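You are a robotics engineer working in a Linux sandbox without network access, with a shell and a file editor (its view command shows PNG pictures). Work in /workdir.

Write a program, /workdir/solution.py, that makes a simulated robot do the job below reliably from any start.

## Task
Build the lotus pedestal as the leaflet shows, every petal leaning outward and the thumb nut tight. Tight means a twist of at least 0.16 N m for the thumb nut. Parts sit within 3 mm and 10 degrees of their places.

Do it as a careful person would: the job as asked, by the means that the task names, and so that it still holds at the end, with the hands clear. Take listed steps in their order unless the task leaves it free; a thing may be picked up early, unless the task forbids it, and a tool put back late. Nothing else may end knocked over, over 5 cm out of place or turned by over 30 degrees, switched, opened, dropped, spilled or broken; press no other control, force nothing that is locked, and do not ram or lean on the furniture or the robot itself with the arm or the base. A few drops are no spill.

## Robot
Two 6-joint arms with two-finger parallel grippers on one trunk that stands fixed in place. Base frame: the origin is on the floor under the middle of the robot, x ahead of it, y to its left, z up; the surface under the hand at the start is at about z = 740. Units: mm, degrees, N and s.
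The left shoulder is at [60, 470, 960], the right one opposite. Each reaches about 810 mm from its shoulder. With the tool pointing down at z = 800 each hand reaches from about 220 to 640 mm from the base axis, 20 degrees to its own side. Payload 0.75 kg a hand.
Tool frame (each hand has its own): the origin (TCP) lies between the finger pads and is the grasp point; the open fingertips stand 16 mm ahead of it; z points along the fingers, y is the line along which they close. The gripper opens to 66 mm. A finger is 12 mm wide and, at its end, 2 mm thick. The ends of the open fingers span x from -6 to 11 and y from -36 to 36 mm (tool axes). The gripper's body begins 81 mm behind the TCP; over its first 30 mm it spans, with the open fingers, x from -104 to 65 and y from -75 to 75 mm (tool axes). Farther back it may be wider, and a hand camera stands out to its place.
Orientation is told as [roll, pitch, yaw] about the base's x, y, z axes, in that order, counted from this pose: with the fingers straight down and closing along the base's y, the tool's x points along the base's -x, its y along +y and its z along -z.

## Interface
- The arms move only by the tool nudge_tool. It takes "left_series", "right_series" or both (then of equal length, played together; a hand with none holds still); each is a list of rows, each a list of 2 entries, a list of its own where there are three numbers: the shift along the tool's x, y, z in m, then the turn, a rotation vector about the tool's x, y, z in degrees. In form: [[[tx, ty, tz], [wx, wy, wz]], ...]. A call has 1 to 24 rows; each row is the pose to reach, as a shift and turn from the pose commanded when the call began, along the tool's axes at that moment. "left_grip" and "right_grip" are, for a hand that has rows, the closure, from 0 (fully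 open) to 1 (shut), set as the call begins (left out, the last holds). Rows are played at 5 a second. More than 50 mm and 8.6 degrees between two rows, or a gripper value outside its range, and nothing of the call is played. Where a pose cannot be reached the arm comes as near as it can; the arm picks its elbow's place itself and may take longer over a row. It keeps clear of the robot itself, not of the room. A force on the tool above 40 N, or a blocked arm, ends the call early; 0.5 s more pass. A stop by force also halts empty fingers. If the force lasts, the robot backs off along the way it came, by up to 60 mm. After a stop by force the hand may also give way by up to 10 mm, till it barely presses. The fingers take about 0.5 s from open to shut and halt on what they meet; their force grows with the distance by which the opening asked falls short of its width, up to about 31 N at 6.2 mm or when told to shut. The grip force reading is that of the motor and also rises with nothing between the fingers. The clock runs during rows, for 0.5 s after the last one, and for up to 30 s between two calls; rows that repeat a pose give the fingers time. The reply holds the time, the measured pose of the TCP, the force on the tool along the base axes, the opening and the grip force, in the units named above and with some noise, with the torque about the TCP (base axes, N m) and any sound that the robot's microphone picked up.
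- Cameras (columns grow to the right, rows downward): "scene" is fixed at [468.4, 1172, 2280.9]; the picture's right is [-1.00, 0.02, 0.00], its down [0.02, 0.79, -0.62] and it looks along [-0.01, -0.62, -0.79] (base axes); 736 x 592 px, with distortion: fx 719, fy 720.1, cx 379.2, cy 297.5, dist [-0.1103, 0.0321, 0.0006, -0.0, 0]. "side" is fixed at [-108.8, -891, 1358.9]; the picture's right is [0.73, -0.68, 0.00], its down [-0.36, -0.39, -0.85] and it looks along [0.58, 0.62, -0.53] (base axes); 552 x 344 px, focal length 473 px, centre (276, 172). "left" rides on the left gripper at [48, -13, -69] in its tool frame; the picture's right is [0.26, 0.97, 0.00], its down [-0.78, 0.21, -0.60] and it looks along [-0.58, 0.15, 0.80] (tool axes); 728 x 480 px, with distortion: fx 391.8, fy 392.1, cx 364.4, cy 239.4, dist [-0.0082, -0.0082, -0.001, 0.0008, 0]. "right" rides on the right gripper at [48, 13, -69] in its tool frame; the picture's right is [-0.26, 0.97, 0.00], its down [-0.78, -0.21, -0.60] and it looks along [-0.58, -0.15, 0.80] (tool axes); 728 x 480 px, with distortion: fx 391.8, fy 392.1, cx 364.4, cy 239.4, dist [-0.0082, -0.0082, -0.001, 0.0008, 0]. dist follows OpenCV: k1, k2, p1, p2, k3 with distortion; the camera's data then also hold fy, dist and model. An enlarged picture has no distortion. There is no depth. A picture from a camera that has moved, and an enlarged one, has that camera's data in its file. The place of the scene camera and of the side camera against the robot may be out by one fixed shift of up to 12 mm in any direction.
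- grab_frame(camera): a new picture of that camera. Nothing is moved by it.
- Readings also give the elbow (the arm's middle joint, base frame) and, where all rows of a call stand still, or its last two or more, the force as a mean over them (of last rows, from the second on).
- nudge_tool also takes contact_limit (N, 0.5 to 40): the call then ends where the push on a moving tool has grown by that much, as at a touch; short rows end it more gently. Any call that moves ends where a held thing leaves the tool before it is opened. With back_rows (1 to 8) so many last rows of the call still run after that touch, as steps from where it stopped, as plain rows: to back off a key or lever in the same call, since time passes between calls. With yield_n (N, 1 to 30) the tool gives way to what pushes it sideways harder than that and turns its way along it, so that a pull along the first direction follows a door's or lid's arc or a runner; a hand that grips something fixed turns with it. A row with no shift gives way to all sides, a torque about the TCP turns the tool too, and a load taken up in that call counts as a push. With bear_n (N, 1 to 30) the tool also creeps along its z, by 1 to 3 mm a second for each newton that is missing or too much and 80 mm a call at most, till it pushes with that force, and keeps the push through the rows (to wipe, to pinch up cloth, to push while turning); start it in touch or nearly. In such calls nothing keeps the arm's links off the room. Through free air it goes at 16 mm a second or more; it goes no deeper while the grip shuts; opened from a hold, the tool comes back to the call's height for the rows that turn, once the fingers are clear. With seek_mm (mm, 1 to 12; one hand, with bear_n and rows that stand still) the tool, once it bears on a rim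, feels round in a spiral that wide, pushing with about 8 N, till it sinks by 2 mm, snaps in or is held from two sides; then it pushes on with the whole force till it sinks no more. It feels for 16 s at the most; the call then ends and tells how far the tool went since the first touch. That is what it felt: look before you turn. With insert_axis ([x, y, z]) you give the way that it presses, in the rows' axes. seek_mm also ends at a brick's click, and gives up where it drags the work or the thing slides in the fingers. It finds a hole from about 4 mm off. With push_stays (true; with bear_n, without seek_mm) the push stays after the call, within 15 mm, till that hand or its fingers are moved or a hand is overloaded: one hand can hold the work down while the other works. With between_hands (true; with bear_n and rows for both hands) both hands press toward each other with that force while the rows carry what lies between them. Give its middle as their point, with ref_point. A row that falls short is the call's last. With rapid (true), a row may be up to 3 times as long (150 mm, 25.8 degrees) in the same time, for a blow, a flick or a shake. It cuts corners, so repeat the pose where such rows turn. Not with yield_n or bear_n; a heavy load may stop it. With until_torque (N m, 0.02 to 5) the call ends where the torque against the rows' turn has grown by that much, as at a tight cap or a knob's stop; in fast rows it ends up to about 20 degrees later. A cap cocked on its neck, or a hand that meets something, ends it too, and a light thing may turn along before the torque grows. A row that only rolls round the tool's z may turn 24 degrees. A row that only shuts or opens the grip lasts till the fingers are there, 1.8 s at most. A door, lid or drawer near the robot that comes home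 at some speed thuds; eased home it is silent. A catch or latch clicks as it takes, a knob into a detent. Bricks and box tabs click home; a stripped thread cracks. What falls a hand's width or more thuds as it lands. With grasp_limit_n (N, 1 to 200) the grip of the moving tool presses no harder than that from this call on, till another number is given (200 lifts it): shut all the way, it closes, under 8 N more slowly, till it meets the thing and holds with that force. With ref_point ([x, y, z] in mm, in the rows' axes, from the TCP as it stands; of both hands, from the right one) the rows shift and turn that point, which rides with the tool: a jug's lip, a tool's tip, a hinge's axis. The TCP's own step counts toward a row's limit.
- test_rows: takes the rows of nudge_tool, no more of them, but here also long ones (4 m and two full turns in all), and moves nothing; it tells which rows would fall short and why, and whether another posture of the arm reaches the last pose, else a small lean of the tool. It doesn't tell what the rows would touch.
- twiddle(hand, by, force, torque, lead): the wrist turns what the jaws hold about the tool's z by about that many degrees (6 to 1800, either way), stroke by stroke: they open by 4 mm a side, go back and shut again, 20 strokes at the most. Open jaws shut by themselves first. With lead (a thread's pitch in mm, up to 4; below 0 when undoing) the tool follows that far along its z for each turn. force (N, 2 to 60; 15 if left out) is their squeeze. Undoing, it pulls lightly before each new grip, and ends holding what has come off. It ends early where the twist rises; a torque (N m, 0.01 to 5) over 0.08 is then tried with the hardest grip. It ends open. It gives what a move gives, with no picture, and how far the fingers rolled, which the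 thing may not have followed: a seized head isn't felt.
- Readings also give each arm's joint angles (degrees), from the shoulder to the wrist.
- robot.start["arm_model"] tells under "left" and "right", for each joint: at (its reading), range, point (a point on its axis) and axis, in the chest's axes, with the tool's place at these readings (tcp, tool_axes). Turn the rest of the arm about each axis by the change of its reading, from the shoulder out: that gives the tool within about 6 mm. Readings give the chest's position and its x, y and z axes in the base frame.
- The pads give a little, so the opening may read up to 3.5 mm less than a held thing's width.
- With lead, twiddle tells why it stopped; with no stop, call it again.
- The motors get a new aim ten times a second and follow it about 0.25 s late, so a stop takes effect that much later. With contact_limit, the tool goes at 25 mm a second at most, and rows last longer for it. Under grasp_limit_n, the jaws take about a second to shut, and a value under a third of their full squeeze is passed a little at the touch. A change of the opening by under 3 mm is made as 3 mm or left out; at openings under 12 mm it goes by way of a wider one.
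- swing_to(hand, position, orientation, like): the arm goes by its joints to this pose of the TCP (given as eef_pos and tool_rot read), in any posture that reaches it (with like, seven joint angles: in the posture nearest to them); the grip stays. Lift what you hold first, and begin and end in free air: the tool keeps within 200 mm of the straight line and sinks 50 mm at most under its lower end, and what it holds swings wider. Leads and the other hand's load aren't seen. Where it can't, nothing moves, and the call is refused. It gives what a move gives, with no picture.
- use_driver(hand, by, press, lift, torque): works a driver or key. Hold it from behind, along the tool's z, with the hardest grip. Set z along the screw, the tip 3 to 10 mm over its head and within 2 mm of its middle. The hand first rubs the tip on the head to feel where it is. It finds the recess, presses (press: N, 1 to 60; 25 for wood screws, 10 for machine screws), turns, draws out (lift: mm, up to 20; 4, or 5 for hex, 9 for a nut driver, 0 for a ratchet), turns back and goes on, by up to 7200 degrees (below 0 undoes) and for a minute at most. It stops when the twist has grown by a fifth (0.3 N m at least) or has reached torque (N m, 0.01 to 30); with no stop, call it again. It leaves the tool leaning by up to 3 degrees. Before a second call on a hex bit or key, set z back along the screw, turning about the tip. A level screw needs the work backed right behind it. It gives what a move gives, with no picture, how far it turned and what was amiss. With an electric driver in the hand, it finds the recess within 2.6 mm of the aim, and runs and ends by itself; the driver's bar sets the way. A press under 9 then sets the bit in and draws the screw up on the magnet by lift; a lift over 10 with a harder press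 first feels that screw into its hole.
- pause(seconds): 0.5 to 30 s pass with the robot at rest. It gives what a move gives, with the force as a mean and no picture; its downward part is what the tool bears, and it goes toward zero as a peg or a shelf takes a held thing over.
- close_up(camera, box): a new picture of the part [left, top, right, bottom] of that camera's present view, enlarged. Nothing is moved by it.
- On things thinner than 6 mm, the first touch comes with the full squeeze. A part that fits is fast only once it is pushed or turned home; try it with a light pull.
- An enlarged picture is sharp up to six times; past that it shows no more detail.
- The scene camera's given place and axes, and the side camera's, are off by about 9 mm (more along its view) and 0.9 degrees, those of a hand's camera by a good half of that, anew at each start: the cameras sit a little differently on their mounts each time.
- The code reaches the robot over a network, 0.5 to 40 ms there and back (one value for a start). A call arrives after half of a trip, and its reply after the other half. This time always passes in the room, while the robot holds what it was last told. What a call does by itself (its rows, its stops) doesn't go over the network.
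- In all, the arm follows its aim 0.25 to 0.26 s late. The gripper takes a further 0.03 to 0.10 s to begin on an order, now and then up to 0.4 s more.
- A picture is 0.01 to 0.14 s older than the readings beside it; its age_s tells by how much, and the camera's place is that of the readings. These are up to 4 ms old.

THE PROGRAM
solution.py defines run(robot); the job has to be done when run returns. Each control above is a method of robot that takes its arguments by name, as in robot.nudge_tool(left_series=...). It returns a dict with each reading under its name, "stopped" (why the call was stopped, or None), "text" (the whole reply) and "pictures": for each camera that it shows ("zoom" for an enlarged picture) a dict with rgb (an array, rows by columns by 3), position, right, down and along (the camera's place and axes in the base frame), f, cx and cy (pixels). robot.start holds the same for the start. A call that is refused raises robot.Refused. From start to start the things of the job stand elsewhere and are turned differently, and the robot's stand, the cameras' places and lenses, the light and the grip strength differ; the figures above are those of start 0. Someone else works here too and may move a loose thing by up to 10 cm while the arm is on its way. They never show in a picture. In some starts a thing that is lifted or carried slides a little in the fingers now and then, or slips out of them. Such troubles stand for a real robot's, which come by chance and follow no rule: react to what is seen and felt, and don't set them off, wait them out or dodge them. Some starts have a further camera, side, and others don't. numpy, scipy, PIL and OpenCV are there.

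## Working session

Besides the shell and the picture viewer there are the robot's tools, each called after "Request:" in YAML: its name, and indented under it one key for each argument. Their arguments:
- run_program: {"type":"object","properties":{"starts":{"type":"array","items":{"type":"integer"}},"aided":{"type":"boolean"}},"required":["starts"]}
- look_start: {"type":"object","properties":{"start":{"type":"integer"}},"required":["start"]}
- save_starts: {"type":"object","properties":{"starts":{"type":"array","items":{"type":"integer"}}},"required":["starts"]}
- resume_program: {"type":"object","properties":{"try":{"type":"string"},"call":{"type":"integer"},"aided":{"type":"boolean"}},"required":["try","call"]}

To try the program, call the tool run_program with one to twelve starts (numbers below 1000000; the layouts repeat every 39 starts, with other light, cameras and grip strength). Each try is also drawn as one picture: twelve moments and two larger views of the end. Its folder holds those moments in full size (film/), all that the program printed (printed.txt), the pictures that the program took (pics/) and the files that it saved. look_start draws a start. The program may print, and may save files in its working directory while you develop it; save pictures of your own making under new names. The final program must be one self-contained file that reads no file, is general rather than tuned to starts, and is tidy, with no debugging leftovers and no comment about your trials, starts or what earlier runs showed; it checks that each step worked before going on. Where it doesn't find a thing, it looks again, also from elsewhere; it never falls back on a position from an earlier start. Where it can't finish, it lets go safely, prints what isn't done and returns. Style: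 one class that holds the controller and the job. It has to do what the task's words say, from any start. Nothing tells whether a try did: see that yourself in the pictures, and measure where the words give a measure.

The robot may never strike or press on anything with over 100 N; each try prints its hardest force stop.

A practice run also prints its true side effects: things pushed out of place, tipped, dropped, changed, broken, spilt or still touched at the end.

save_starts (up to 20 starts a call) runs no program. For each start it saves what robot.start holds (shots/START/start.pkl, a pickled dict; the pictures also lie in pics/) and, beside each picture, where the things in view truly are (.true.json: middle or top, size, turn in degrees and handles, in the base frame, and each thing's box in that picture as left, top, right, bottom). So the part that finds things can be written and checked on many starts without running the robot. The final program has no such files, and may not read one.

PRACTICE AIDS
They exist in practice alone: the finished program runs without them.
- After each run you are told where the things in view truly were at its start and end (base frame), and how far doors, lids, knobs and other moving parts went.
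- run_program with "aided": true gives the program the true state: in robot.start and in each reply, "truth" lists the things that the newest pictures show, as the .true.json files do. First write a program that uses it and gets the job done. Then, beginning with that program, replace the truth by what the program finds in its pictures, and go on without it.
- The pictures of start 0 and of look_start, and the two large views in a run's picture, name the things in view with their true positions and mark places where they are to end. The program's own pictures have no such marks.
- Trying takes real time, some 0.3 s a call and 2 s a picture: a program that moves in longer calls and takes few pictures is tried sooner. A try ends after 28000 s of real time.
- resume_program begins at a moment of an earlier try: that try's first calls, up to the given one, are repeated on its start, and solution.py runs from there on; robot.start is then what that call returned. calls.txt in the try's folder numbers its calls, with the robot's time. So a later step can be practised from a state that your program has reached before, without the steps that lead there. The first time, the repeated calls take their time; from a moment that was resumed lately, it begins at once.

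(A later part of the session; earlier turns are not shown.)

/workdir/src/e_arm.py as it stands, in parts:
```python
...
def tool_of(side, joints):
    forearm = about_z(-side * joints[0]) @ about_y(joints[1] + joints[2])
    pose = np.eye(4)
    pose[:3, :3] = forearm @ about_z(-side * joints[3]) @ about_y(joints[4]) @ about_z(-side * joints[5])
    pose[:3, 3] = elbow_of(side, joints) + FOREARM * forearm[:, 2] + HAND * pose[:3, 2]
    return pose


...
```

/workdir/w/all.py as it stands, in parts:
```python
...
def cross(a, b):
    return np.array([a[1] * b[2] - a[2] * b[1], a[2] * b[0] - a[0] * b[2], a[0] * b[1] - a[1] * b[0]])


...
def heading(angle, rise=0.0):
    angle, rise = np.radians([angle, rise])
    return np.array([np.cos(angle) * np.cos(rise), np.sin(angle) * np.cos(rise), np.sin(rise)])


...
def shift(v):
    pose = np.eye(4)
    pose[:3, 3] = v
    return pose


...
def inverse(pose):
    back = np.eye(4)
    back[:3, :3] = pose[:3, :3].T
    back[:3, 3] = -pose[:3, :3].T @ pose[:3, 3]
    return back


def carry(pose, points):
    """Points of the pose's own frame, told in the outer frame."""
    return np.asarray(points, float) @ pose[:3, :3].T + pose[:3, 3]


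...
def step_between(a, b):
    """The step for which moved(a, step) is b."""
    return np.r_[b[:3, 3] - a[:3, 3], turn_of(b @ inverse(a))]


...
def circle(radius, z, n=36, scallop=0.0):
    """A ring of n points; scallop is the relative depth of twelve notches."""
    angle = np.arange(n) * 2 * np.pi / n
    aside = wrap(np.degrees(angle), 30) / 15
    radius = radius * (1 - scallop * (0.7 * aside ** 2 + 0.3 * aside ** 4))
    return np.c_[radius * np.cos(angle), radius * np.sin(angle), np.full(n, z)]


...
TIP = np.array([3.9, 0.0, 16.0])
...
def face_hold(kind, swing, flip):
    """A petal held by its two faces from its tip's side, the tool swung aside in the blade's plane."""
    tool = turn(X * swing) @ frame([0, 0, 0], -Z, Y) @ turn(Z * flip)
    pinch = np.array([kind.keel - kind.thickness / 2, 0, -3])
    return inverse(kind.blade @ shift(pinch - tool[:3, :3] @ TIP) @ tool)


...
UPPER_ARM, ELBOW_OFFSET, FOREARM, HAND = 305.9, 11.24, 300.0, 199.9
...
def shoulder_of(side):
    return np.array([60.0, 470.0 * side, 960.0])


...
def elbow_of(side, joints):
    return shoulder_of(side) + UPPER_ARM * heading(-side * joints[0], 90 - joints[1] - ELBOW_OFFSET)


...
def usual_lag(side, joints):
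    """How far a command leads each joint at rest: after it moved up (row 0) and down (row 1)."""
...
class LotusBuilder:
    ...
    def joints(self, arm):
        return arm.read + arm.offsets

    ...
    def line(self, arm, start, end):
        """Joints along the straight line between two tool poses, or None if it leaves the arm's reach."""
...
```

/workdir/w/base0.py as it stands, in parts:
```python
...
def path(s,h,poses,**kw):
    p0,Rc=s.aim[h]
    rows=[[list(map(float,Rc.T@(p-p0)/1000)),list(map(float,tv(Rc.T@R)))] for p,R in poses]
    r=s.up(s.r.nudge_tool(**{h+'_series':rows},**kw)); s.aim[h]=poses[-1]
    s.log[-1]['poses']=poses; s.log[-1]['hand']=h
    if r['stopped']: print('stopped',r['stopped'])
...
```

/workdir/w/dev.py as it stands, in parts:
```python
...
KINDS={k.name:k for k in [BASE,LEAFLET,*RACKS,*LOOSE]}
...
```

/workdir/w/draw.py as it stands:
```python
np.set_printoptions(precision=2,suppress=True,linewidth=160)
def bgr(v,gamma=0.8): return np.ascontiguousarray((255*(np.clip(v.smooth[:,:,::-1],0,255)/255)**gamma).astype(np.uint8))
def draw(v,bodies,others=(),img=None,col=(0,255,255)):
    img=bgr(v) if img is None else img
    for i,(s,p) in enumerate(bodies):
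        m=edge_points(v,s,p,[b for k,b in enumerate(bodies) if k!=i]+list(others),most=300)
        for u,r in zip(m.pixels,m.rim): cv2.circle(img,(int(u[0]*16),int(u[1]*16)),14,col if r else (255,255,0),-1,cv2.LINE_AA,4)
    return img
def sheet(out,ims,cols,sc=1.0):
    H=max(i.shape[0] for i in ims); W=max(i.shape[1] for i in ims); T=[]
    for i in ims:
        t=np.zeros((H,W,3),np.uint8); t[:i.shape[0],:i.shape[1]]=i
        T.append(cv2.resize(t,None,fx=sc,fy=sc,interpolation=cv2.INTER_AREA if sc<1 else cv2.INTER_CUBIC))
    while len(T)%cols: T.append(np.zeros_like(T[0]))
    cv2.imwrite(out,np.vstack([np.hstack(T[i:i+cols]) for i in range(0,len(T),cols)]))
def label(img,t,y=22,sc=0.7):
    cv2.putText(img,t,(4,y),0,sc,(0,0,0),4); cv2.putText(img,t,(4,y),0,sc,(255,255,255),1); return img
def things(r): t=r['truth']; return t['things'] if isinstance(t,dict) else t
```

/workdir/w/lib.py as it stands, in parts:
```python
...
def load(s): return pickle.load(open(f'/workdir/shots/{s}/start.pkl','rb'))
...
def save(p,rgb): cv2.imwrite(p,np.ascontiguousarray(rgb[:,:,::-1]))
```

View /tmp/m.png

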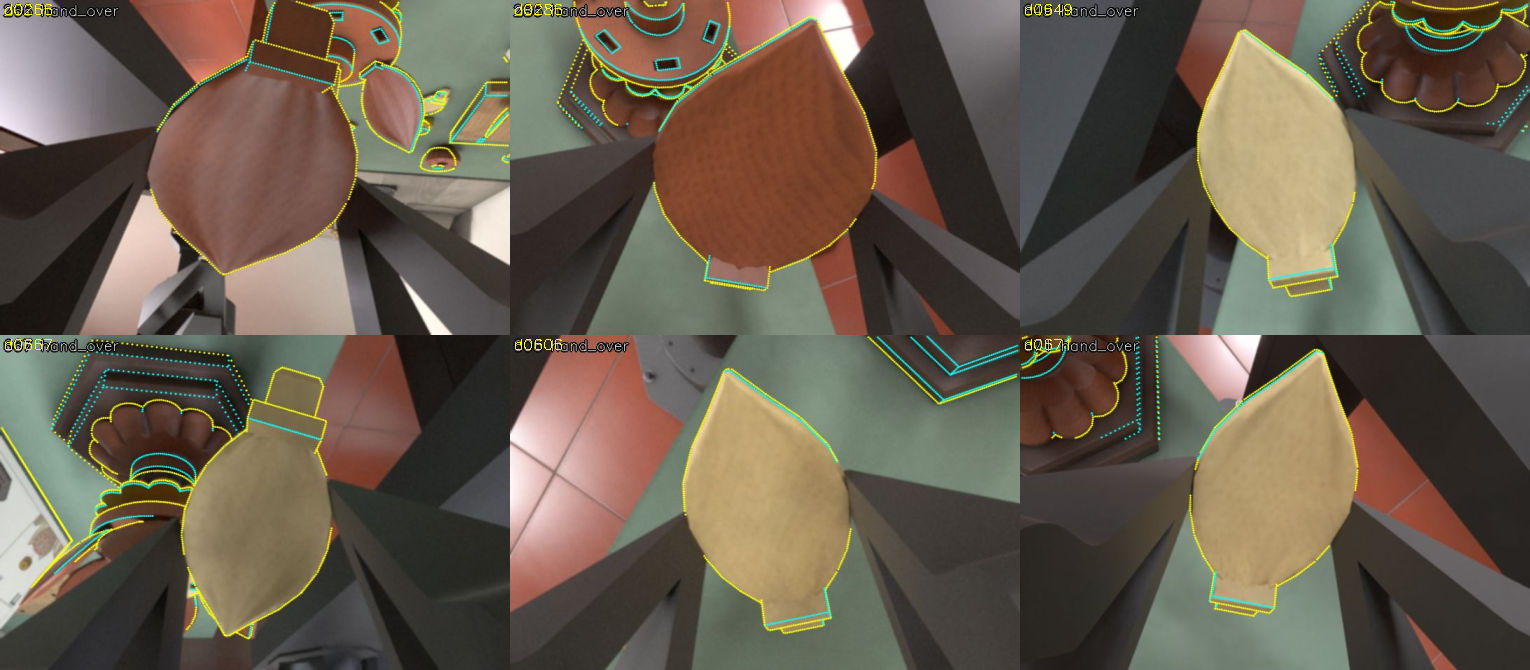

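```bash
cd /workdir && python3 - <<'EOF'
import re,glob
for f in sorted(glob.glob('runs/027_*/log.txt')):
    L=open(f).read().split('\n'); out=[]
    for i,l in enumerate(L):
        if '> hand_over' in l:
            side=l.split()[-1]; oth='right' if side=='left' else 'left'; s=''
            for k in L[i+1:i+12]:
                if re.match(r'\[\d+ \d+s\] >',k): break
                m=re.search(r'settle \w+ -> (\S+)',k)
                if m: s=m[1]
                m=re.search(f'measure_load {oth} -> (\\S+) \\[(.*)\\]',k)
                if m: v=[float(x) for x in m[2].split()]; out.append(f'{side[0]}{v[1]:+.0f}/{max(map(abs,v[3:])):.0f}')
                if '!! hand_over' in k and ('meet' in k or 'missed' in k): out.append(side[0]+'FAIL')
    print(f.split('/')[1],*out)
EOF
python3 - <<'EOF'
exec(open('/workdir/w/dev.py').read())
for r,n in (('027_start16',268),('027_start16',288),('027_start7',651),('027_start7',669),('027_start12',609),('027_start12',673)):
    L={e['n']:e for e in pickle.load(open(f'/workdir/runs/{r}/log.pkl','rb'))}
    for k in range(n-4,n+2):
        e=L[k]
        if 'left_width' in e: print(r[9:],k,e['kw'],e['left_width'],e['right_width'],np.round(e['left_eef_pos']),np.round(e['right_eef_pos']))
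EOF
```

```text
027_start0 l-1/2 l-2/2 l-1/2 l-0/1 l+2/5 l-1/3 r-0/2 r+0/1 r+0/4 r+0/4 r+1/3
027_start12 l-1/1 l-1/1 l+1/1 l+1/0 r-0/3 rFAIL r+0/2 lFAIL
027_start14 l-1/2 l-1/2 l-0/5 l-1/2 l-1/3 l+1/2 r-0/1 r-0/1 r-0/1 r-0/1
027_start15 l-2/2 l+0/2 l+1/1 l-3/1 l-2/1 l+1/2 r+0/1 r-1/1 r-1/2 r+1/0 r+0/2 r+1/2
027_start16 l-2/4 lFAIL lFAIL lFAIL r-0/1 r+1/1 r-1/1 l+1/1
027_start2 l+0/2 l-2/2 l-2/2 l-2/2 l-1/4 r+0/1 r+0/2 r+1/1 r-0/2 r-0/2 l-0/1 r+1/1
027_start21 l-2/2 l+0/3 l+1/3 l-0/3 l+0/3 l+0/2 r+1/2 r+1/1 r+0/2 r+0/1 r+0/3 r+1/4
027_start26 l-0/1 l-0/2 l-0/1 l-0/2 l-1/1 r-0/1 r-0/2 r+0/3 r-0/2 r-2/3 r-1/1
027_start3 l-1/1 l-1/2 l+1/3 l-1/4 l-1/2 r+0/2 r+0/1
027_start33 l-1/1 l+1/2 l-2/3 l-1/4 l-0/0 l-2/3 r+0/2 r+0/1 r-0/2 r+0/3 r+1/7
027_start7 l+2/1 l-1/2 l-2/2 lFAIL l-1/6 l+2/1 rFAIL rFAIL rFAIL
027_start9 l-0/1 l-0/1 l-0/2 l-1/2 rFAIL rFAIL
16 264 {'left_series': 14} 53.5 35.6 [390. 161. 986.] [380.  18. 938.]
16 265 {'right_grip': 0.6298484848484849, 'right_series': 11} 53.5 24.6 [390. 161. 987.] [ 354.  114. 1025.]
16 267 {'right_series': 2} 53.5 24.6 [390. 161. 987.] [ 358.  124. 1011.]
16 268 {'right_series': 5} 37.5 24.6 [390. 161. 987.] [374. 152. 980.]
16 269 {'right_series': 22} 0.0 24.6 [390. 161. 987.] [ 399. -406. 1020.]
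16 284 {'left_series': 17} 53.5 24.6 [396. 171. 970.] [ 397. -409. 1022.]
16 285 {'right_grip': 0.6298484848484849, 'right_series': 20} 53.5 24.6 [394. 171. 971.] [ 358.  116. 1015.]
16 287 {'right_series': 2} 53.5 24.6 [394. 171. 971.] [ 362.  125. 1002.]
16 288 {'right_series': 5} 39.2 24.6 [394. 171. 972.] [376. 154. 973.]
16 289 {'right_series': 22} 0.0 24.6 [394. 170. 972.] [ 399. -406. 1022.]
7 647 {'right_series': 18} 65.6 34.8 [ 219.  136. 1076.] [ 343. -203.  941.]
7 648 {'left_grip': 0.6495454545454544, 'left_series': 13} 22.7 34.8 [ 291. -155.  968.] [ 343. -203.  942.]
7 650 {'left_series': 2} 22.7 34.8 [ 294. -165.  958.] [ 343. -203.  942.]
7 651 {'left_series': 5} 22.7 24.6 [ 307. -192.  925.] [ 343. -203.  941.]
7 652 {'right_series': 15} 22.7 0.0 [ 305. -193.  925.] [ 404. -190.  802.]
7 665 {'right_series': 4} 22.7 37.8 [ 409.  402. 1012.] [ 340. -193.  946.]
7 666 {'left_grip': 0.6495454545454544, 'left_series': 21} 22.7 37.8 [ 292. -154.  971.] [ 340. -193.  948.]
7 668 {'left_series': 3} 22.7 37.8 [ 296. -165.  961.] [ 340. -193.  948.]
7 669 {'left_series': 5} 22.7 20.5 [ 312. -194.  928.] [ 340. -192.  948.]
7 670 {'right_series': 21} 22.7 0.0 [ 312. -192.  924.] [ 405. -190.  788.]
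12 605 {'left_grip': 0.6495454545454544, 'left_series': 11} 24.0 34.8 [ 297. -147.  944.] [ 349. -203.  934.]
12 607 {'left_series': 2} 24.0 34.8 [ 307. -157.  941.] [ 349. -203.  935.]
12 608 {'left_series': 5} 23.7 35.1 [ 331. -186.  922.] [ 353. -207.  935.]
12 609 {'left_series': 1} 24.0 27.0 [ 345. -182.  926.] [ 351. -204.  936.]
12 610 {'left_series': 1} 24.0 18.3 [ 342. -183.  926.] [ 351. -204.  936.]
12 669 {'left_series': 16} 35.1 65.4 [352. 164. 932.] [ 268. -222. 1058.]
12 670 {'right_grip': 0.6495454545454544, 'right_series': 10} 35.1 22.8 [351. 163. 933.] [298. 121. 974.]
12 672 {'right_series': 2} 35.1 22.8 [351. 163. 934.] [309. 128. 961.]
12 673 {'right_series': 5} 17.4 22.8 [352. 165. 934.] [333. 150. 927.]
12 674 {'left_series': 18} 0.0 23.4 [393. 194. 782.] [332. 153. 939.]
```

```bash
cd /workdir && sed -n '70,110p' w/dev.py; cat src/e_arm.py | sed -n '1,71p'; cat > /tmp/e1.py <<'EOF'
exec(open('/workdir/w/dev.py').read())
import re
np.set_printoptions(precision=1,suppress=True,linewidth=200)
for r in sys.argv[1:]:
    L={e['n']:e for e in pickle.load(open(f'/workdir/runs/{r}/log.pkl','rb'))}; D=pickle.load(open(f'/workdir/runs/{r}/views.pkl','rb'))
    T=open(f'/workdir/runs/{r}/log.txt').read().split('\n'); V={v['n']:v for v in D['views']}
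    for i,l in enumerate(T):
        m=re.search(r'meeting (\w+) -> .*style=\((\S+),(\S+)\)',l)
        if not m: continue
        side=1 if m[1]=='left' else -1
        k=re.match(r'\[(\d+).*measure_load',T[i+1])
        if not k: continue
        n=int(k[1]); W=V[n]['world']
        if side not in W['loads']: continue
        kind=KINDS[W['loads'][side][0]]; hold=W['loads'][side][1]; fh=face_hold(kind,int(m[2]),int(m[3]))
        want=V[n]['tools'][side]@hold@inverse(fh); off=D['cal'][-side][0]
        out=[]
        for j,back in ((n-1,62),(n+1,45),(n+2,0)):
            if 'read' not in L[j]: continue
            t=tool_of(-side,L[j]['read'][-side]+off); e=inverse(want@shift(-Z*back))@t
            out.append(carry(e,TIP)-TIP)
        print(r[9:],n,m[1][0],kind.name[0],m[2],m[3],*out,'q',np.round(L[n+1]['read'][-side]),'FAIL' if 'STOP' in T[i+2] else '')
EOF
python3 /tmp/e1.py 027_start16 027_start7 027_start12 027_start9
```

```text
def restore(b,W):
    b.things=[Record(kind=KINDS[n],pose=p,seat=s,failures=0) for n,p,s in W['things']]; b.base=b.all_of(BASE)[0]; b.table,b.table_size=W['table'],W['table_size']
    b.fixtures=[(WALL_SOLID,b.table),(PLATFORM_SOLID,np.eye(4))]
    for s,a in b.arms.items():
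        vars(a).update(W['arms'][s]); l=W['loads'].get(s); a.load=l and Record(kind=KINDS[l[0]],hold=l[1],width=l[2],by_faces=l[3])
def offline(d,n=None,view=None,after=False):
    """a builder with the world of a checkpoint (or of a view) and no robot"""
    D=pickle.load(open('/workdir/runs/'+d+'/views.pkl','rb'))
    W=D['checks'][n if n is not None else max(D['checks'])] if view is None else [V for V in D['views'] if V['n']==view][0]['world' if after else 'before']
    st=pickle.load(open('/workdir/shots/0/start.pkl','rb'))
    b=LotusBuilder(Record(start=st,Refused=KeyError)); restore(b,W); return b
def body_name(b,body):
    for t in b.things:
        if t.kind.solid is body[0] and t.pose is body[1]: return t.kind.name
    return {id(WALL_SOLID):'wall',id(PLATFORM_SOLID):'platform',id(FOREARM_SOLID):'forearm',id(PALM_SOLIDS[1]):'palm',id(PALM_SOLIDS[-1]):'palm',id(FINGER_SOLIDS[1]):'finger',id(FINGER_SOLIDS[-1]):'finger'}.get(id(body[0]),'load')
def gaps(b,arm,joints,below=30):
    return sorted((round(g,1),body_name(b,x),body_name(b,o)) for x in b.arm_bodies(arm,joints) for o in b.obstacles(arm) for g in [gap_between(x,o,below)] if g<below)
# ---------------------------------------------------------------- arm kinematics
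# side is 1 for the left arm and -1 for the right one; joints are the six that move.

UPPER_ARM, ELBOW_OFFSET, FOREARM, HAND = 305.9, 11.24, 300.0, 199.9
LOWEST = np.array([-100, -60, 19, -170, 10, -171.0])
HIGHEST = np.array([130, 69.4, 150, 170, 121, 171.0])


def shoulder_of(side):
    return np.array([60.0, 470.0 * side, 960.0])


def about_z(angle):
    c, s = np.cos(np.radians(angle)), np.sin(np.radians(angle))
    return np.array([[c, -s, 0], [s, c, 0], [0, 0, 1.0]])


def about_y(angle):
    c, s = np.cos(np.radians(angle)), np.sin(np.radians(angle))
    return np.array([[c, 0, s], [0, 1.0, 0], [-s, 0, c]])


def elbow_of(side, joints):
    return shoulder_of(side) + UPPER_ARM * heading(-side * joints[0], 90 - joints[1] - ELBOW_OFFSET)


def tool_of(side, joints):
    forearm = about_z(-side * joints[0]) @ about_y(joints[1] + joints[2])
    pose = np.eye(4)
    pose[:3, :3] = forearm @ about_z(-side * joints[3]) @ about_y(joints[4]) @ about_z(-side * joints[5])
    pose[:3, 3] = elbow_of(side, joints) + FOREARM * forearm[:, 2] + HAND * pose[:3, 2]
    return pose


def joints_of(side, pose):
    """The joints for a tool pose with the wrist bent forward, or None beyond the arm's length."""
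    wrist = pose[:3, 3] - HAND * pose[:3, 2] - shoulder_of(side)
    cosine = (wrist @ wrist - UPPER_ARM ** 2 - FOREARM ** 2) / (2 * UPPER_ARM * FOREARM)
    if abs(cosine) > 1:
        return None
    bend = np.arccos(cosine)
    lean = np.arctan2(norm(wrist[:2]), wrist[2]) - np.arctan2(FOREARM * np.sin(bend), UPPER_ARM + FOREARM * cosine)
    lean, bend, swing = np.degrees(lean), np.degrees(bend), bearing(wrist)
    r = (about_z(swing) @ about_y(lean + bend)).T @ pose[:3, :3]
    return np.array([-side * swing, lean - ELBOW_OFFSET, bend + ELBOW_OFFSET, -side * bearing(r[:2, 2]),
                     np.degrees(np.arccos(np.clip(r[2, 2], -1, 1))), -side * bearing([-r[2, 0], r[2, 1]])])


def stretch_left(side, wrists, lowest):
    """How much farther out low places of the wrist could lie, with the shoulder's joint at its lowest."""
    wrists = wrists - shoulder_of(side)
    elbow = UPPER_ARM * heading(lowest + ELBOW_OFFSET)
    return FOREARM - np.hypot(np.hypot(wrists[:, 0], wrists[:, 1]) - elbow[1], wrists[:, 2] - elbow[0])


def reading_pose(position, rotation):
    roll, pitch, yaw = rotation
    return shift(position) @ turn(Z * yaw) @ turn(Y * pitch) @ turn(X * roll) @ turn(Y * 180)


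def usual_lag(side, joints):
    """How far a command leads each joint at rest: after it moved up (row 0) and down (row 1)."""
    tool = tool_of(side, joints)
    way = heading(-side * joints[0])
    levers = [(point - shoulder_of(side)) @ way
              for point in (elbow_of(side, joints), tool[:3, 3] - HAND * tool[:3, 2], tool[:3, 3])]
    load = np.dot(levers, [0.008, 0.0078, 0.0037])
    return np.array([[0.15, -0.04 * load, 0.15, 0.25, 0.1, 0.2],
                     [-0.18, -1.0 - 0.17 * load, -0.55, -0.22, -0.35, -0.2]])


16 215 l l 0 180 [-2.5 -5.3 -1.2] [-2.3  0.5 -1.6] [-0.3 -0.9  1.4] q [46. 38. 42. 35. 81. 26.] 
16 266 l l 0 0 [-0.2  3.1  1.7] [-0.7  5.6  2.4] [0.6 4.9 1.9] q [ 64.  37.  55.  -5.  45. -89.] FAIL
16 286 l l 0 0 [0.4 3.1 2.9] [1.1 5.1 1.7] [1.7 2.5 0.5] q [ 64.  38.  54.  -2.  46. -91.] FAIL
16 309 l l 0 0 [0.7 9.7 1.1] [-1.6  7.7  3.1] [-2.8  0.6 -1.1] q [ 65.  36.  56.  -4.  46. -88.] 
16 397 r s 0 0 [2.8 9.  3.9] [1.6 4.5 2.9] [5.2 2.1 1.8] q [63. 38. 63. -1. 34. 87.] 
16 498 r s 0 180 [-0.7 -3.8  1.6] [-0.4 -1.3 -0.3] [-2.1 -0.3  1. ] q [ 71.  43.  54. -33.  47. -46.] 
16 581 r s 0 0 [2.6 5.3 2.8] [3.5 3.  0.8] [2.7 2.8 2.3] q [ 36.  45.  59.  88.  69. -14.] 
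16 747 l s 0 0 [-0.3  2.3 -0.7] [-1.1  0.3  0.3] [-2.   1.6  0.4] q [ 59.  41.  60.  -5.  36. -88.] 
7 219 l l 0 0 [-2.8  0.9  0.2] [0.9 1.6 1.1] [-0.2  1.4 -1.1] q [ 73.  39.  61. -28.  46. -42.] 
7 263 l l 0 180 [-2.  -0.2 -0.2] [ 0.2 -1.5 -0.1] [ 2.2 -1.6  1.3] q [61. 39. 62.  5. 34. 90.] 
7 365 l l 0 180 [-1.8 -4.8  2.4] [-0.7 -0.4  0. ] [-0.5  0.2  0.9] q [44. 23. 67. 46. 74. 18.] 
7 447 l l -12 180 [ 0.4  1.  -3.4] [-0.7  3.4 -3. ] [ -8.5  21.7 -19. ] q [62. 40. 55.  1. 42. 92.] FAIL
7 470 l l 12 180 [ 1.1 -1.3  0.7] [ 3.4 -2.1  0.5] [ 3.7 -2.7  0.4] q [66. 33. 71.  4. 31. 89.] 
7 545 l l 0 0 [-2.8  4.7  4. ] [-0.8  2.9  1.5] [0.6 1.7 0.5] q [ 73.  39.  62. -29.  44. -41.] 
7 649 r s 0 0 [2.1 3.9 5.6] [1.7 3.8 3.2] [0.7 6.1 2.5] q [71. 39. 63. -8. 30. 91.] FAIL
7 667 r s -24 180 [ 1.7 -7.8  4.2] [-0.4 -7.3  2.7] [ 4.9 -6.5  4. ] q [ 71.  40.  60.  -7.  35. -89.] FAIL
7 688 r s 0 0 [0.9 4.9 2.2] [-2.2  9.6  3.3] [0.6 8.1 3.5] q [70. 39. 64. -5. 29. 90.] FAIL
12 230 l l 0 180 [-0.2 -0.6  1.7] [ 0.3 -1.9  0.4] [ 1.5 -1.8  1.4] q [46. 23. 66. 39. 75. 17.] 
12 289 l l 0 180 [ 0.8 -1.3 -2.8] [-0.1  0.8 -0.7] [-0.3 -2.   2.5] q [46. 23. 67. 39. 75. 17.] 
12 398 l l 0 0 [0.4 2.3 1. ] [-1.1  1.8  1.3] [0.4 1.  1.1] q [ 75.  39.  61. -34.  47. -42.] 
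12 454 l l 12 0 [-0.4 -1.7 -1.8] [ 0.5 -0.9 -0.2] [0.  0.7 0.2] q [ 74.  39.  60. -33.  47. -43.] 
12 555 r s 0 180 [-0.8 -5.9  1.4] [ 0.6 -2.4  1.6] [ 0.6 -2.   0.8] q [ 67.  42.  55.  -0.  40. -89.] 
12 606 r s 0 180 [ -1.  -11.9   5.8] [-2.3 -8.4  3.3] [-7.1 -8.4 -0.1] q [ 78.  42.  71. -77.  33.   2.] FAIL
12 639 r s 24 0 [ 2.  -3.6 -5.3] [ 0.9 -2.8 -3.4] [ 0.2 -1.2 -1.9] q [47. 30. 57. 44. 77. 19.] 
12 671 l s 0 0 [-0.9  4.6  0.1] [1.8 4.7 0.4] [0.4 5.3 3.1] q [ 75.  38.  62. -35.  46. -41.] FAIL
9 230 l l 0 0 [0.9 1.6 1.7] [ 1.1 -0.1  0.4] [ 1.3  1.2 -0.3] q [ 70.  37.  65. -34.  43. -41.] 
9 267 l l 0 0 [-0.6  2.8 -2.6] [-1.7  0.7  0.5] [0.3 0.5 1.8] q [ 70.  36.  67. -34.  42. -41.] 
9 324 l l 0 180 [-0.6  0.1  1.1] [1.1 1.  1. ] [ 0.3  0.7 -0.7] q [38. 45. 52. 66. 66.  0.] 
9 543 l l 0 180 [1.7 1.3 0.4] [ 1.   0.9 -1. ] [ 1.1  0.6 -0.5] q [47. 41. 46. 40. 73. 20.] 
9 694 r s 0 180 [-2.5 -8.   1.2] [-3.3 -4.7  0.5] [-2.2 -2.4 -1. ] q [ 74.  41.  61. -63.  37. -11.] 
9 704 r s 0 180 [-0.2 -2.7  0.3] [ -0.2  -2.5 -17.1] [  1.7  -1.  -62.7] q [ 75.  37.  65. -63.  39. -10.] 
9 707 r s 0 180 [ 0.5 -0.3  0.4] [  0.8   0.3 -17.5] [  1.    1.2 -62.7] q [ 74.  36.  67. -64.  37. -10.] 
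9 728 r s 0 180 [ -3.9 -13.7   7.3] [ -1.1 -12.5   5.9] [ -3.9 -14.2   5.5] q [ 74.  40.  62. -62.  38. -13.] 
```

```bash
cd /workdir && cat > /tmp/e2.py <<'EOF'
exec(open('/workdir/w/dev.py').read())
np.set_printoptions(precision=2,suppress=True,linewidth=200)
for r,side,ns in (('027_start16',-1,range(262,269)),('027_start7',1,range(686,691)),('027_start12',1,range(602,609)),('027_start9',1,range(726,731))):
    L={e['n']:e for e in pickle.load(open(f'/workdir/runs/{r}/log.pkl','rb'))}; prev=None
    for n in ns:
        e=L[n]
        if 'read' not in e: continue
        q=e['read'][side]; nm='left' if side==1 else 'right'
        if nm+'_series' in e['kw'] and prev is not None: print(r[9:],n,'dq',q-prev,'lag',e['aim'][side]-q,'model',np.where(q-prev>0,*usual_lag(side,q)))
        prev=q
    D=pickle.load(open(f'/workdir/runs/{r}/views.pkl','rb')); V=[v for v in D['views'] if v['n']>=ns[2]][0]; A=V['before']['arms'][side]; print(A['learnt_lag'],A['anchored'])
EOF
python3 /tmp/e2.py
```

```text
16 265 dq [  9.72 -19.42  29.38 -11.09 -50.83 -27.61] lag [-0.03 -0.36 -0.49  0.5   0.22 -0.27] model [ 0.15 -2.39  0.15 -0.22 -0.35 -0.2 ]
16 267 dq [ 0.19  3.4  -3.5  -0.71  0.8   0.8 ] lag [-0.08 -0.11 -1.85  0.27  0.94 -0.19] model [ 0.15 -0.34 -0.55 -0.22  0.1   0.2 ]
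16 268 dq [ -0.26  10.26 -12.92   0.69   3.11  -0.7 ] lag [-0.02 -1.45 -0.2   0.01 -0.12  0.  ] model [-0.18 -0.36 -0.55  0.25  0.1  -0.2 ]
[[-0.17  0.13  0.04 -0.2   0.22 -0.08]
 [-0.04 -0.27 -0.51  0.26  0.07  0.13]] True
7 687 dq [ 56.7   37.23 -33.16   0.02 -50.25  90.2 ] lag [-0.1  -0.11 -0.56  0.74 -0.35 -0.74] model [ 0.15 -0.33 -0.55  0.25 -0.35  0.2 ]
7 689 dq [-0.35  3.41 -3.4   0.59  0.95 -0.31] lag [-0.17 -0.05 -1.68  0.12  0.57 -0.14] model [-0.18 -0.34 -0.55  0.25  0.1  -0.2 ]
7 690 dq [  0.23  10.42 -13.64   0.12   3.76   0.12] lag [-0.02 -1.46 -0.2   0.01 -0.12  0.  ] model [ 0.15 -0.37 -0.55  0.25  0.1   0.2 ]
[[-0.   -0.04  0.02 -0.1   0.21  0.11]
 [-0.05 -0.19 -0.11  0.09 -0.    0.01]] True
12 605 dq [ 21.38  27.96 -25.61 -89.11  -6.55 108.18] lag [-0.   -1.12 -1.27  0.2   0.19 -0.25] model [ 0.15 -0.33 -0.55 -0.22 -0.35  0.2 ]
12 607 dq [-0.88  2.67 -4.62  3.49 -0.5  -3.6 ] lag [-0.21 -1.18 -1.21  0.11  0.32 -0.36] model [-0.18 -0.34 -0.55  0.25 -0.35 -0.2 ]
12 608 dq [ -1.92   8.77 -13.26   7.43  -0.7   -9.68] lag [-0.74 -1.24 -1.17 -0.5   0.18  0.15] model [-0.18 -0.36 -0.55  0.25 -0.35 -0.2 ]
[[ 0.22 -0.14 -0.29  0.18  0.37 -0.05]
 [-0.1  -0.44 -0.4   0.29  0.15  0.23]] True
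9 727 dq [ 0.54  1.93 -1.14  1.07  1.21 -0.92] lag [-0.26 -1.89 -0.23 -0.75 -0.48  0.55] model [ 0.15 -0.34 -0.55  0.25  0.1  -0.2 ]
9 729 dq [-1.14  2.62 -3.49  1.03 -0.62 -1.58] lag [-0.31 -1.74 -0.34 -1.22 -1.    1.18] model [-0.18 -0.34 -0.55  0.25 -0.35 -0.2 ]
9 730 dq [ -2.23   9.98 -14.73   6.9    0.2   -8.99] lag [-0.53 -2.19  0.15 -1.41 -0.61  1.55] model [-0.18 -0.37 -0.55  0.25  0.1  -0.2 ]
[[-0.25 -0.4   0.09  0.43  0.26 -0.31]
 [-0.59 -0.51 -0.35  0.03 -0.4   0.32]] True
```

```bash
cd /workdir && cat > /tmp/e3.py <<'EOF'
exec(open('/workdir/w/dev.py').read())
np.set_printoptions(precision=2,suppress=True,linewidth=200)
rows=[]
for ri,d in enumerate(sorted(glob.glob('/workdir/runs/02[467]_*'))):
    if not os.path.exists(d+'/log.pkl'): continue
    L=pickle.load(open(d+'/log.pkl','rb')); prev={}; stops={1:0,-1:0}; pa={}
    for e in L:
        if e.get('stopped') or 'out of reach' in e.get('text',''):
            for s,nm in ((1,'left'),(-1,'right')):
                if nm+'_series' in e['kw']: stops[s]+=1
        if 'read' not in e: continue
        for s,nm in ((1,'left'),(-1,'right')):
            q=e['read'][s]
            if nm+'_series' in e['kw'] and s in prev and not e.get('stopped'):
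                rows.append(np.r_[ri,s,e['n'],stops[s],stops[-s],e['kw'][nm+'_series'],q,q-prev[s],e['aim'][s]-q,e['aim'][s]-pa[s]])
            prev[s]=q; pa[s]=e['aim'][s]
R=np.array(rows); np.save('/tmp/lag.npy',R); print(R.shape)
EOF
python3 /tmp/e3.py; cat > /tmp/e4.py <<'EOF'
exec(open('/workdir/w/dev.py').read())
R=np.load('/tmp/lag.npy'); R=R[(R[:,3]==0)&(R[:,4]==0)]
q,dq,lag=R[:,6:12],R[:,12:18],R[:,18:24]
def levers(side,joints):
    tool = tool_of(side, joints); way = heading(-side * joints[0])
    return [(point - shoulder_of(side)) @ way for point in (elbow_of(side, joints), tool[:3, 3] - HAND * tool[:3, 2], tool[:3, 3])]
Lv=np.array([levers(int(r[1]),r[6:12]) for r in R]); load=Lv@[0.008,0.0078,0.0037]
img=np.full((900,1500,3),255,np.uint8)
def plot(k,x,y,c,xr,yr,t):
    ox,oy=(k%3)*500,(k//3)*300
    for v in np.arange(np.ceil(yr[0]),yr[1]+.1,1): yy=int(oy+290-(v-yr[0])/(yr[1]-yr[0])*280); cv2.line(img,(ox+20,yy),(ox+490,yy),(200,200,200)); cv2.putText(img,f'{v:.0f}',(ox,yy),0,.4,0)
    for a,b,cc in zip(x,y,c):
        if xr[0]<a<xr[1] and yr[0]<b<yr[1]: cv2.circle(img,(int(ox+20+(a-xr[0])/(xr[1]-xr[0])*470),int(oy+290-(b-yr[0])/(yr[1]-yr[0])*280)),1,(0,0,255) if cc else (255,0,0),-1)
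    cv2.putText(img,f'{t} {xr}',(ox+40,oy+15),0,.5,0)
short=R[:,5]<=6
for k,(j,x,xr,t) in enumerate([(1,load,(0,9),'j1 vs load'),(2,Lv[:,1]-Lv[:,0],(50,310),'j2 vs forearm lever'),(2,q[:,2],(19,150),'j2 vs q2'),(0,Lv[:,2],(200,750),'j0'),(3,q[:,3],(-120,120),'j3'),(4,q[:,4],(10,120),'j4'),(5,q[:,5],(-170,170),'j5'),(2,dq[:,2],(-15,15),'j2 vs dq2'),(1,dq[:,1],(-15,15),'j1 vs dq1')]):
    m=short&(np.abs(dq[:,j])>0.6); plot(k,x[m],lag[m,j],dq[m,j]>0,xr,(-3.5,1.5) if j in(1,2) else (-1.5,1.5),t)
cv2.imwrite('/tmp/m.png',img)
EOF
rm -f /tmp/m.png; python3 /tmp/e4.py
```

```text
(16481, 30)
```

View /tmp/m.png

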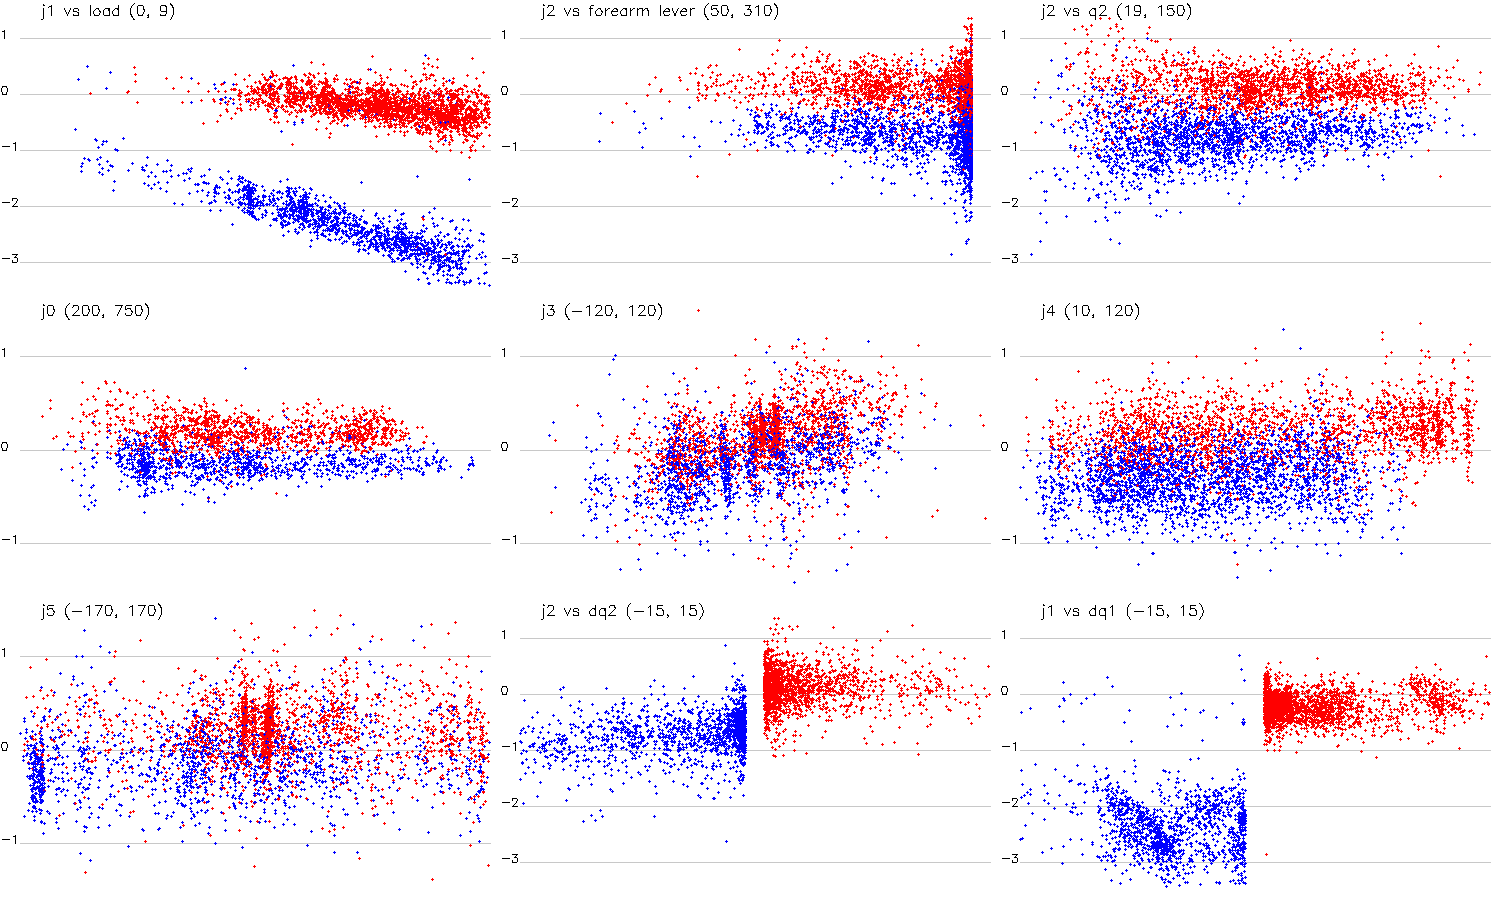

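```bash
cd /workdir && cat > /tmp/e5.py <<'EOF'
exec(open('/workdir/w/dev.py').read())
np.set_printoptions(precision=2,suppress=True,linewidth=200)
R=np.load('/tmp/lag.npy'); R=R[(R[:,3]==0)&(R[:,4]==0)&(R[:,5]<=8)]
q,dq,lag=R[:,6:12],R[:,12:18],R[:,18:24]
U=np.array([np.where(r[12:18]>0,*usual_lag(int(r[1]),r[6:12])) for r in R]); res=lag-U; ok=np.abs(dq)>0.6
for lo,hi in ((0,30),(30,80),(80,150),(150,300),(300,500),(500,800),(800,1500)):
    m=(R[:,2]>=lo)&(R[:,2]<hi); print(lo,hi,m.sum(),np.array([1.48*np.median(np.abs(res[m&ok[:,j],j]-np.median(res[m&ok[:,j],j]))) for j in range(6)]))
def Jinv(side,qq):
    t=tool_of(side,qq); J=np.array([step_between(t,tool_of(side,qq+0.01*e))/0.01 for e in np.eye(6)]).T
    A=np.eye(6); p=t[:3,3]-[450,0,850]; A[:3,3:]=np.radians(np.array([cross(e,p) for e in np.eye(3)]).T)
    return np.linalg.solve(J,A)
JI=np.array([Jinv(int(r[1]),r[6:12]) for r in R]); np.save('/tmp/ji.npy',JI)
out=[]
for ri in np.unique(R[:,0]):
  for s in (1,-1):
    for lo in range(0,1200,150):
        m=np.where((R[:,0]==ri)&(R[:,1]==s)&(R[:,2]>=lo)&(R[:,2]<lo+150))[0]
        if len(m)<25: continue
        A=[];y=[];js=[]
        for i in m:
            for j in range(6):
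                if ok[i,j]: a=np.zeros(18); a[j+6*(dq[i,j]>0)]=1; a[12:]=JI[i,j]; A.append(a); y.append(res[i,j]); js.append(j)
        A,y,js=np.array(A),np.array(y),np.array(js); o=[]
        for cols in (slice(0,12),slice(0,18)):
            x=np.linalg.solve(A[:,cols].T@A[:,cols]+0.01*np.eye(A[:,cols].shape[1]),A[:,cols].T@y); e=y-A[:,cols]@x
            o+=[1.48*np.median(np.abs(e[js==j])) if (js==j).any() else np.nan for j in range(6)]
        out.append(o)
        if ri in(24,27): print(ri,s,lo,x[12:])
print(np.nanmedian(out,axis=0))
EOF
python3 /tmp/e5.py
```

```text
0 30 99 [0.22 0.18 0.25 0.13 0.25 0.29]
30 80 382 [0.12 0.22 0.31 0.17 0.26 0.22]
80 150 1077 [0.12 0.32 0.29 0.32 0.25 0.27]
150 300 2160 [0.12 0.31 0.28 0.35 0.28 0.35]
300 500 1891 [0.12 0.27 0.31 0.34 0.27 0.33]
500 800 1891 [0.13 0.29 0.31 0.33 0.27 0.29]
800 1500 987 [0.13 0.28 0.33 0.27 0.27 0.3 ]
24.0 1 0 [-0.03  0.03 -0.61 -0.05  0.07 -0.09]
24.0 1 150 [-0.74  0.89 -0.21  0.17  0.16 -0.07]
24.0 1 300 [-0.41  0.49 -0.42 -0.   -0.02 -0.09]
24.0 1 450 [-0.06  0.08  0.49 -0.1  -0.08  0.03]
24.0 1 600 [ 0.03 -0.07  2.03 -0.31 -0.12  0.17]
24.0 1 750 [-0.51  0.53  1.22 -0.42  0.24  0.27]
24.0 -1 150 [-0.34 -0.38 -2.59 -0.09  0.2  -0.16]
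24.0 -1 300 [-0.8  -0.89  0.85  0.15  0.11 -0.19]
24.0 -1 450 [ 0.04  0.05  0.69  0.16  0.11 -0.06]
24.0 -1 600 [-0.36 -0.44 -1.56 -0.13  0.08  0.  ]
24.0 -1 750 [ 0.4   0.47 -2.12 -0.14 -0.03 -0.1 ]
24.0 -1 900 [-0.03  0.05  1.35  0.24  0.19 -0.22]
[0.1  0.21 0.28 0.29 0.24 0.3  0.11 0.2  0.26 0.26 0.25 0.27]
```

```bash
cd /workdir && cat > /tmp/e5.py <<'EOF'
exec(open('/workdir/w/dev.py').read())
np.set_printoptions(precision=2,suppress=True,linewidth=200)
R=np.load('/tmp/lag.npy'); R=R[(R[:,3]==0)&(R[:,4]==0)&(R[:,5]<=8)]
q,dq,lag=R[:,6:12],R[:,12:18],R[:,18:24]
U=np.array([np.where(r[12:18]>0,*usual_lag(int(r[1]),r[6:12])) for r in R]); res=np.clip(lag-U,-1.2,1.2); ok=np.abs(dq)>0.6
edges=[0,.5,1,2,3,5,8,12,20,40,300]
for j in range(6):
  for name in ('far,same way','far,other way','near in time'):
    num=np.zeros(len(edges)-1); cnt=num.copy()
    for ri in np.unique(R[:,0]):
      for s in (1,-1):
        m=np.where((R[:,0]==ri)&(R[:,1]==s)&ok[:,j])[0]
        if len(m)<30: continue
        w=dq[m,j]>0; e=res[m,j].copy()
        for b in (0,1):
            if (w==b).any(): e[w==b]-=e[w==b].mean()
        D=np.abs(q[m,j][:,None]-q[m,j]); T=np.abs(R[m,2][:,None]-R[m,2]); S=w[:,None]==w
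        sel={'far,same way':(T>30)&S,'far,other way':(T>30)&~S,'near in time':(T>0)&(T<6)&S}[name]
        P=(e[:,None]*e)/e.var(); k=np.digitize(D[sel],edges)-1
        num+=np.bincount(k,P[sel],len(num)+1)[:len(num)]; cnt+=np.bincount(k,None,len(num)+1)[:len(num)]
    print(j,name.ljust(14),num/np.maximum(cnt,1))
EOF
python3 /tmp/e5.py
```

```text
0 far,same way   [ 0.19 -0.    0.01  0.08 -0.01 -0.02  0.01 -0.01 -0.04 -0.05]
0 far,other way  [-0.07 -0.07 -0.07  0.06  0.05  0.05  0.03 -0.02  0.01 -0.03]
0 near in time   [-0.44  0.13  0.19 -0.    0.07  0.07  0.18  0.22  0.08 -0.35]
1 far,same way   [ 0.06  0.06  0.04  0.04  0.04  0.03  0.   -0.01 -0.05 -0.2 ]
1 far,other way  [ 0.06  0.03  0.04  0.01  0.    0.02  0.04  0.02 -0.02 -0.06]
1 near in time   [ 0.35  0.16  0.2   0.14  0.14  0.07  0.16 -0.12  0.2   0.17]
2 far,same way   [ 0.06  0.02  0.06  0.03  0.02  0.03  0.02  0.   -0.02 -0.1 ]
2 far,other way  [ 0.03 -0.01 -0.    0.04  0.01 -0.   -0.    0.02  0.02 -0.05]
2 near in time   [ 0.13  0.26  0.28  0.12  0.15  0.17  0.1   0.01  0.12 -0.1 ]
3 far,same way   [ 0.03  0.02  0.04  0.04  0.05  0.01  0.03  0.01  0.01 -0.13]
3 far,other way  [ 0.14  0.05  0.03  0.16  0.03  0.09  0.05  0.04  0.01 -0.09]
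3 near in time   [ 0.44  0.11  0.07  0.32 -0.02  0.2   0.32  0.    0.08 -0.4 ]
4 far,same way   [ 0.14  0.01 -0.   -0.02 -0.    0.    0.01 -0.02 -0.01 -0.05]
4 far,other way  [ 0.03  0.01  0.01  0.02 -0.02  0.03 -0.02 -0.   -0.   -0.01]
4 near in time   [0.23 0.14 0.25 0.15 0.13 0.16 0.06 0.04 0.05 0.16]
5 far,same way   [ 0.19  0.06 -0.01  0.   -0.02  0.02 -0.01 -0.01 -0.01 -0.05]
5 far,other way  [ 0.08  0.05 -0.    0.02 -0.04  0.12 -0.05  0.04  0.   -0.01]
5 near in time   [ 0.46  0.17  0.13  0.03  0.02  0.02  0.57  0.14  0.1  -0.07]
```

```bash
cd /workdir && cat > /tmp/e5.py <<'EOF'
exec(open('/workdir/w/dev.py').read())
np.set_printoptions(precision=2,suppress=True,linewidth=200)
R=np.load('/tmp/lag.npy'); R=R[(R[:,3]==0)&(R[:,4]==0)]
q,dq,lag,da=R[:,6:12],R[:,12:18],R[:,18:24],R[:,24:30]
U=np.array([np.where(r[12:18]>0,*usual_lag(int(r[1]),r[6:12])) for r in R]); res=lag-U
n=R[:,5]; eff=np.where(n>1,n-1.3,1)
for j in range(6):
  for sg in (1,-1):
    o=[]
    for lo,hi in ((.1,.3),(.3,.6),(.6,1),(1,2),(2,3),(3,5),(5,9)):
        sp=sg*dq[:,j]/eff; m=(sp>lo)&(sp<=hi)&(sg*dq[:,j]>0.5)&(n<12)
        e=res[m,j]; o.append(f'{np.median(e):+.2f}/{1.48*np.median(np.abs(e-np.median(e))):.2f}' if m.sum()>25 else '     -    ')
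    print(j,sg,*o)
# by posture for elbow
for sg in (1,-1):
  o=[]
  for lo,hi in ((19,40),(40,50),(50,60),(60,75),(75,90),(90,110),(110,150)):
    m=(sg*dq[:,2]>0.6)&(q[:,2]>lo)&(q[:,2]<=hi)&(n<12); o.append(' '.join(f'{np.median(e):+.2f}/{1.48*np.median(np.abs(e-np.median(e))):.2f}' for e in (res[m,2],)))
  print('elbow by q2',sg,*o)
EOF
python3 /tmp/e5.py
```

```text
0 1 -0.00/0.11 +0.03/0.11 +0.02/0.13 +0.02/0.11 +0.08/0.13 +0.05/0.15 +0.08/0.19
0 -1 +0.04/0.13 +0.03/0.10 +0.02/0.12 +0.02/0.13 +0.00/0.16 +0.03/0.16 +0.06/0.25
1 1 +0.10/0.29 +0.06/0.19 +0.03/0.20 +0.04/0.19 +0.06/0.22 +0.09/0.22 +0.10/0.24
1 -1 -0.26/0.38 -0.22/0.22 -0.37/0.29 -0.36/0.26 -0.20/0.26 -0.16/0.23 -0.13/0.26
2 1 -0.02/0.22 -0.05/0.30 -0.03/0.26 -0.04/0.27 -0.01/0.32 -0.01/0.26 +0.01/0.22
2 -1 -0.03/0.22 -0.11/0.26 -0.14/0.30 -0.14/0.31 -0.24/0.30 -0.29/0.37 -0.30/0.40
3 1 -0.16/0.17 -0.13/0.33 -0.16/0.34 +0.00/0.29 -0.02/0.24 +0.08/0.16 +0.12/0.31
3 -1 +0.18/0.24 +0.14/0.28 +0.14/0.35 +0.07/0.28 +0.01/0.26 -0.03/0.26 -0.09/0.26
4 1 -0.04/0.33 +0.04/0.31 +0.08/0.29 +0.10/0.25 +0.11/0.25 +0.14/0.31 +0.16/0.27
4 -1 +0.14/0.29 +0.06/0.26 +0.09/0.29 +0.05/0.28 +0.03/0.26 +0.04/0.26 +0.06/0.31
5 1 -0.08/0.27 -0.04/0.29 -0.08/0.32 +0.03/0.33 +0.03/0.33 +0.10/0.22 +0.13/0.23
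5 -1 +0.16/0.26 +0.09/0.27 +0.13/0.35 +0.11/0.35 +0.11/0.32 -0.01/0.21 -0.06/0.26
elbow by q2 1 +0.10/0.67 +0.01/0.61 -0.01/0.42 -0.03/0.34 -0.07/0.27 -0.01/0.24 -0.02/0.20
elbow by q2 -1 -0.17/0.90 -0.25/0.58 -0.31/0.45 -0.20/0.33 -0.20/0.30 -0.13/0.27 -0.11/0.23
```

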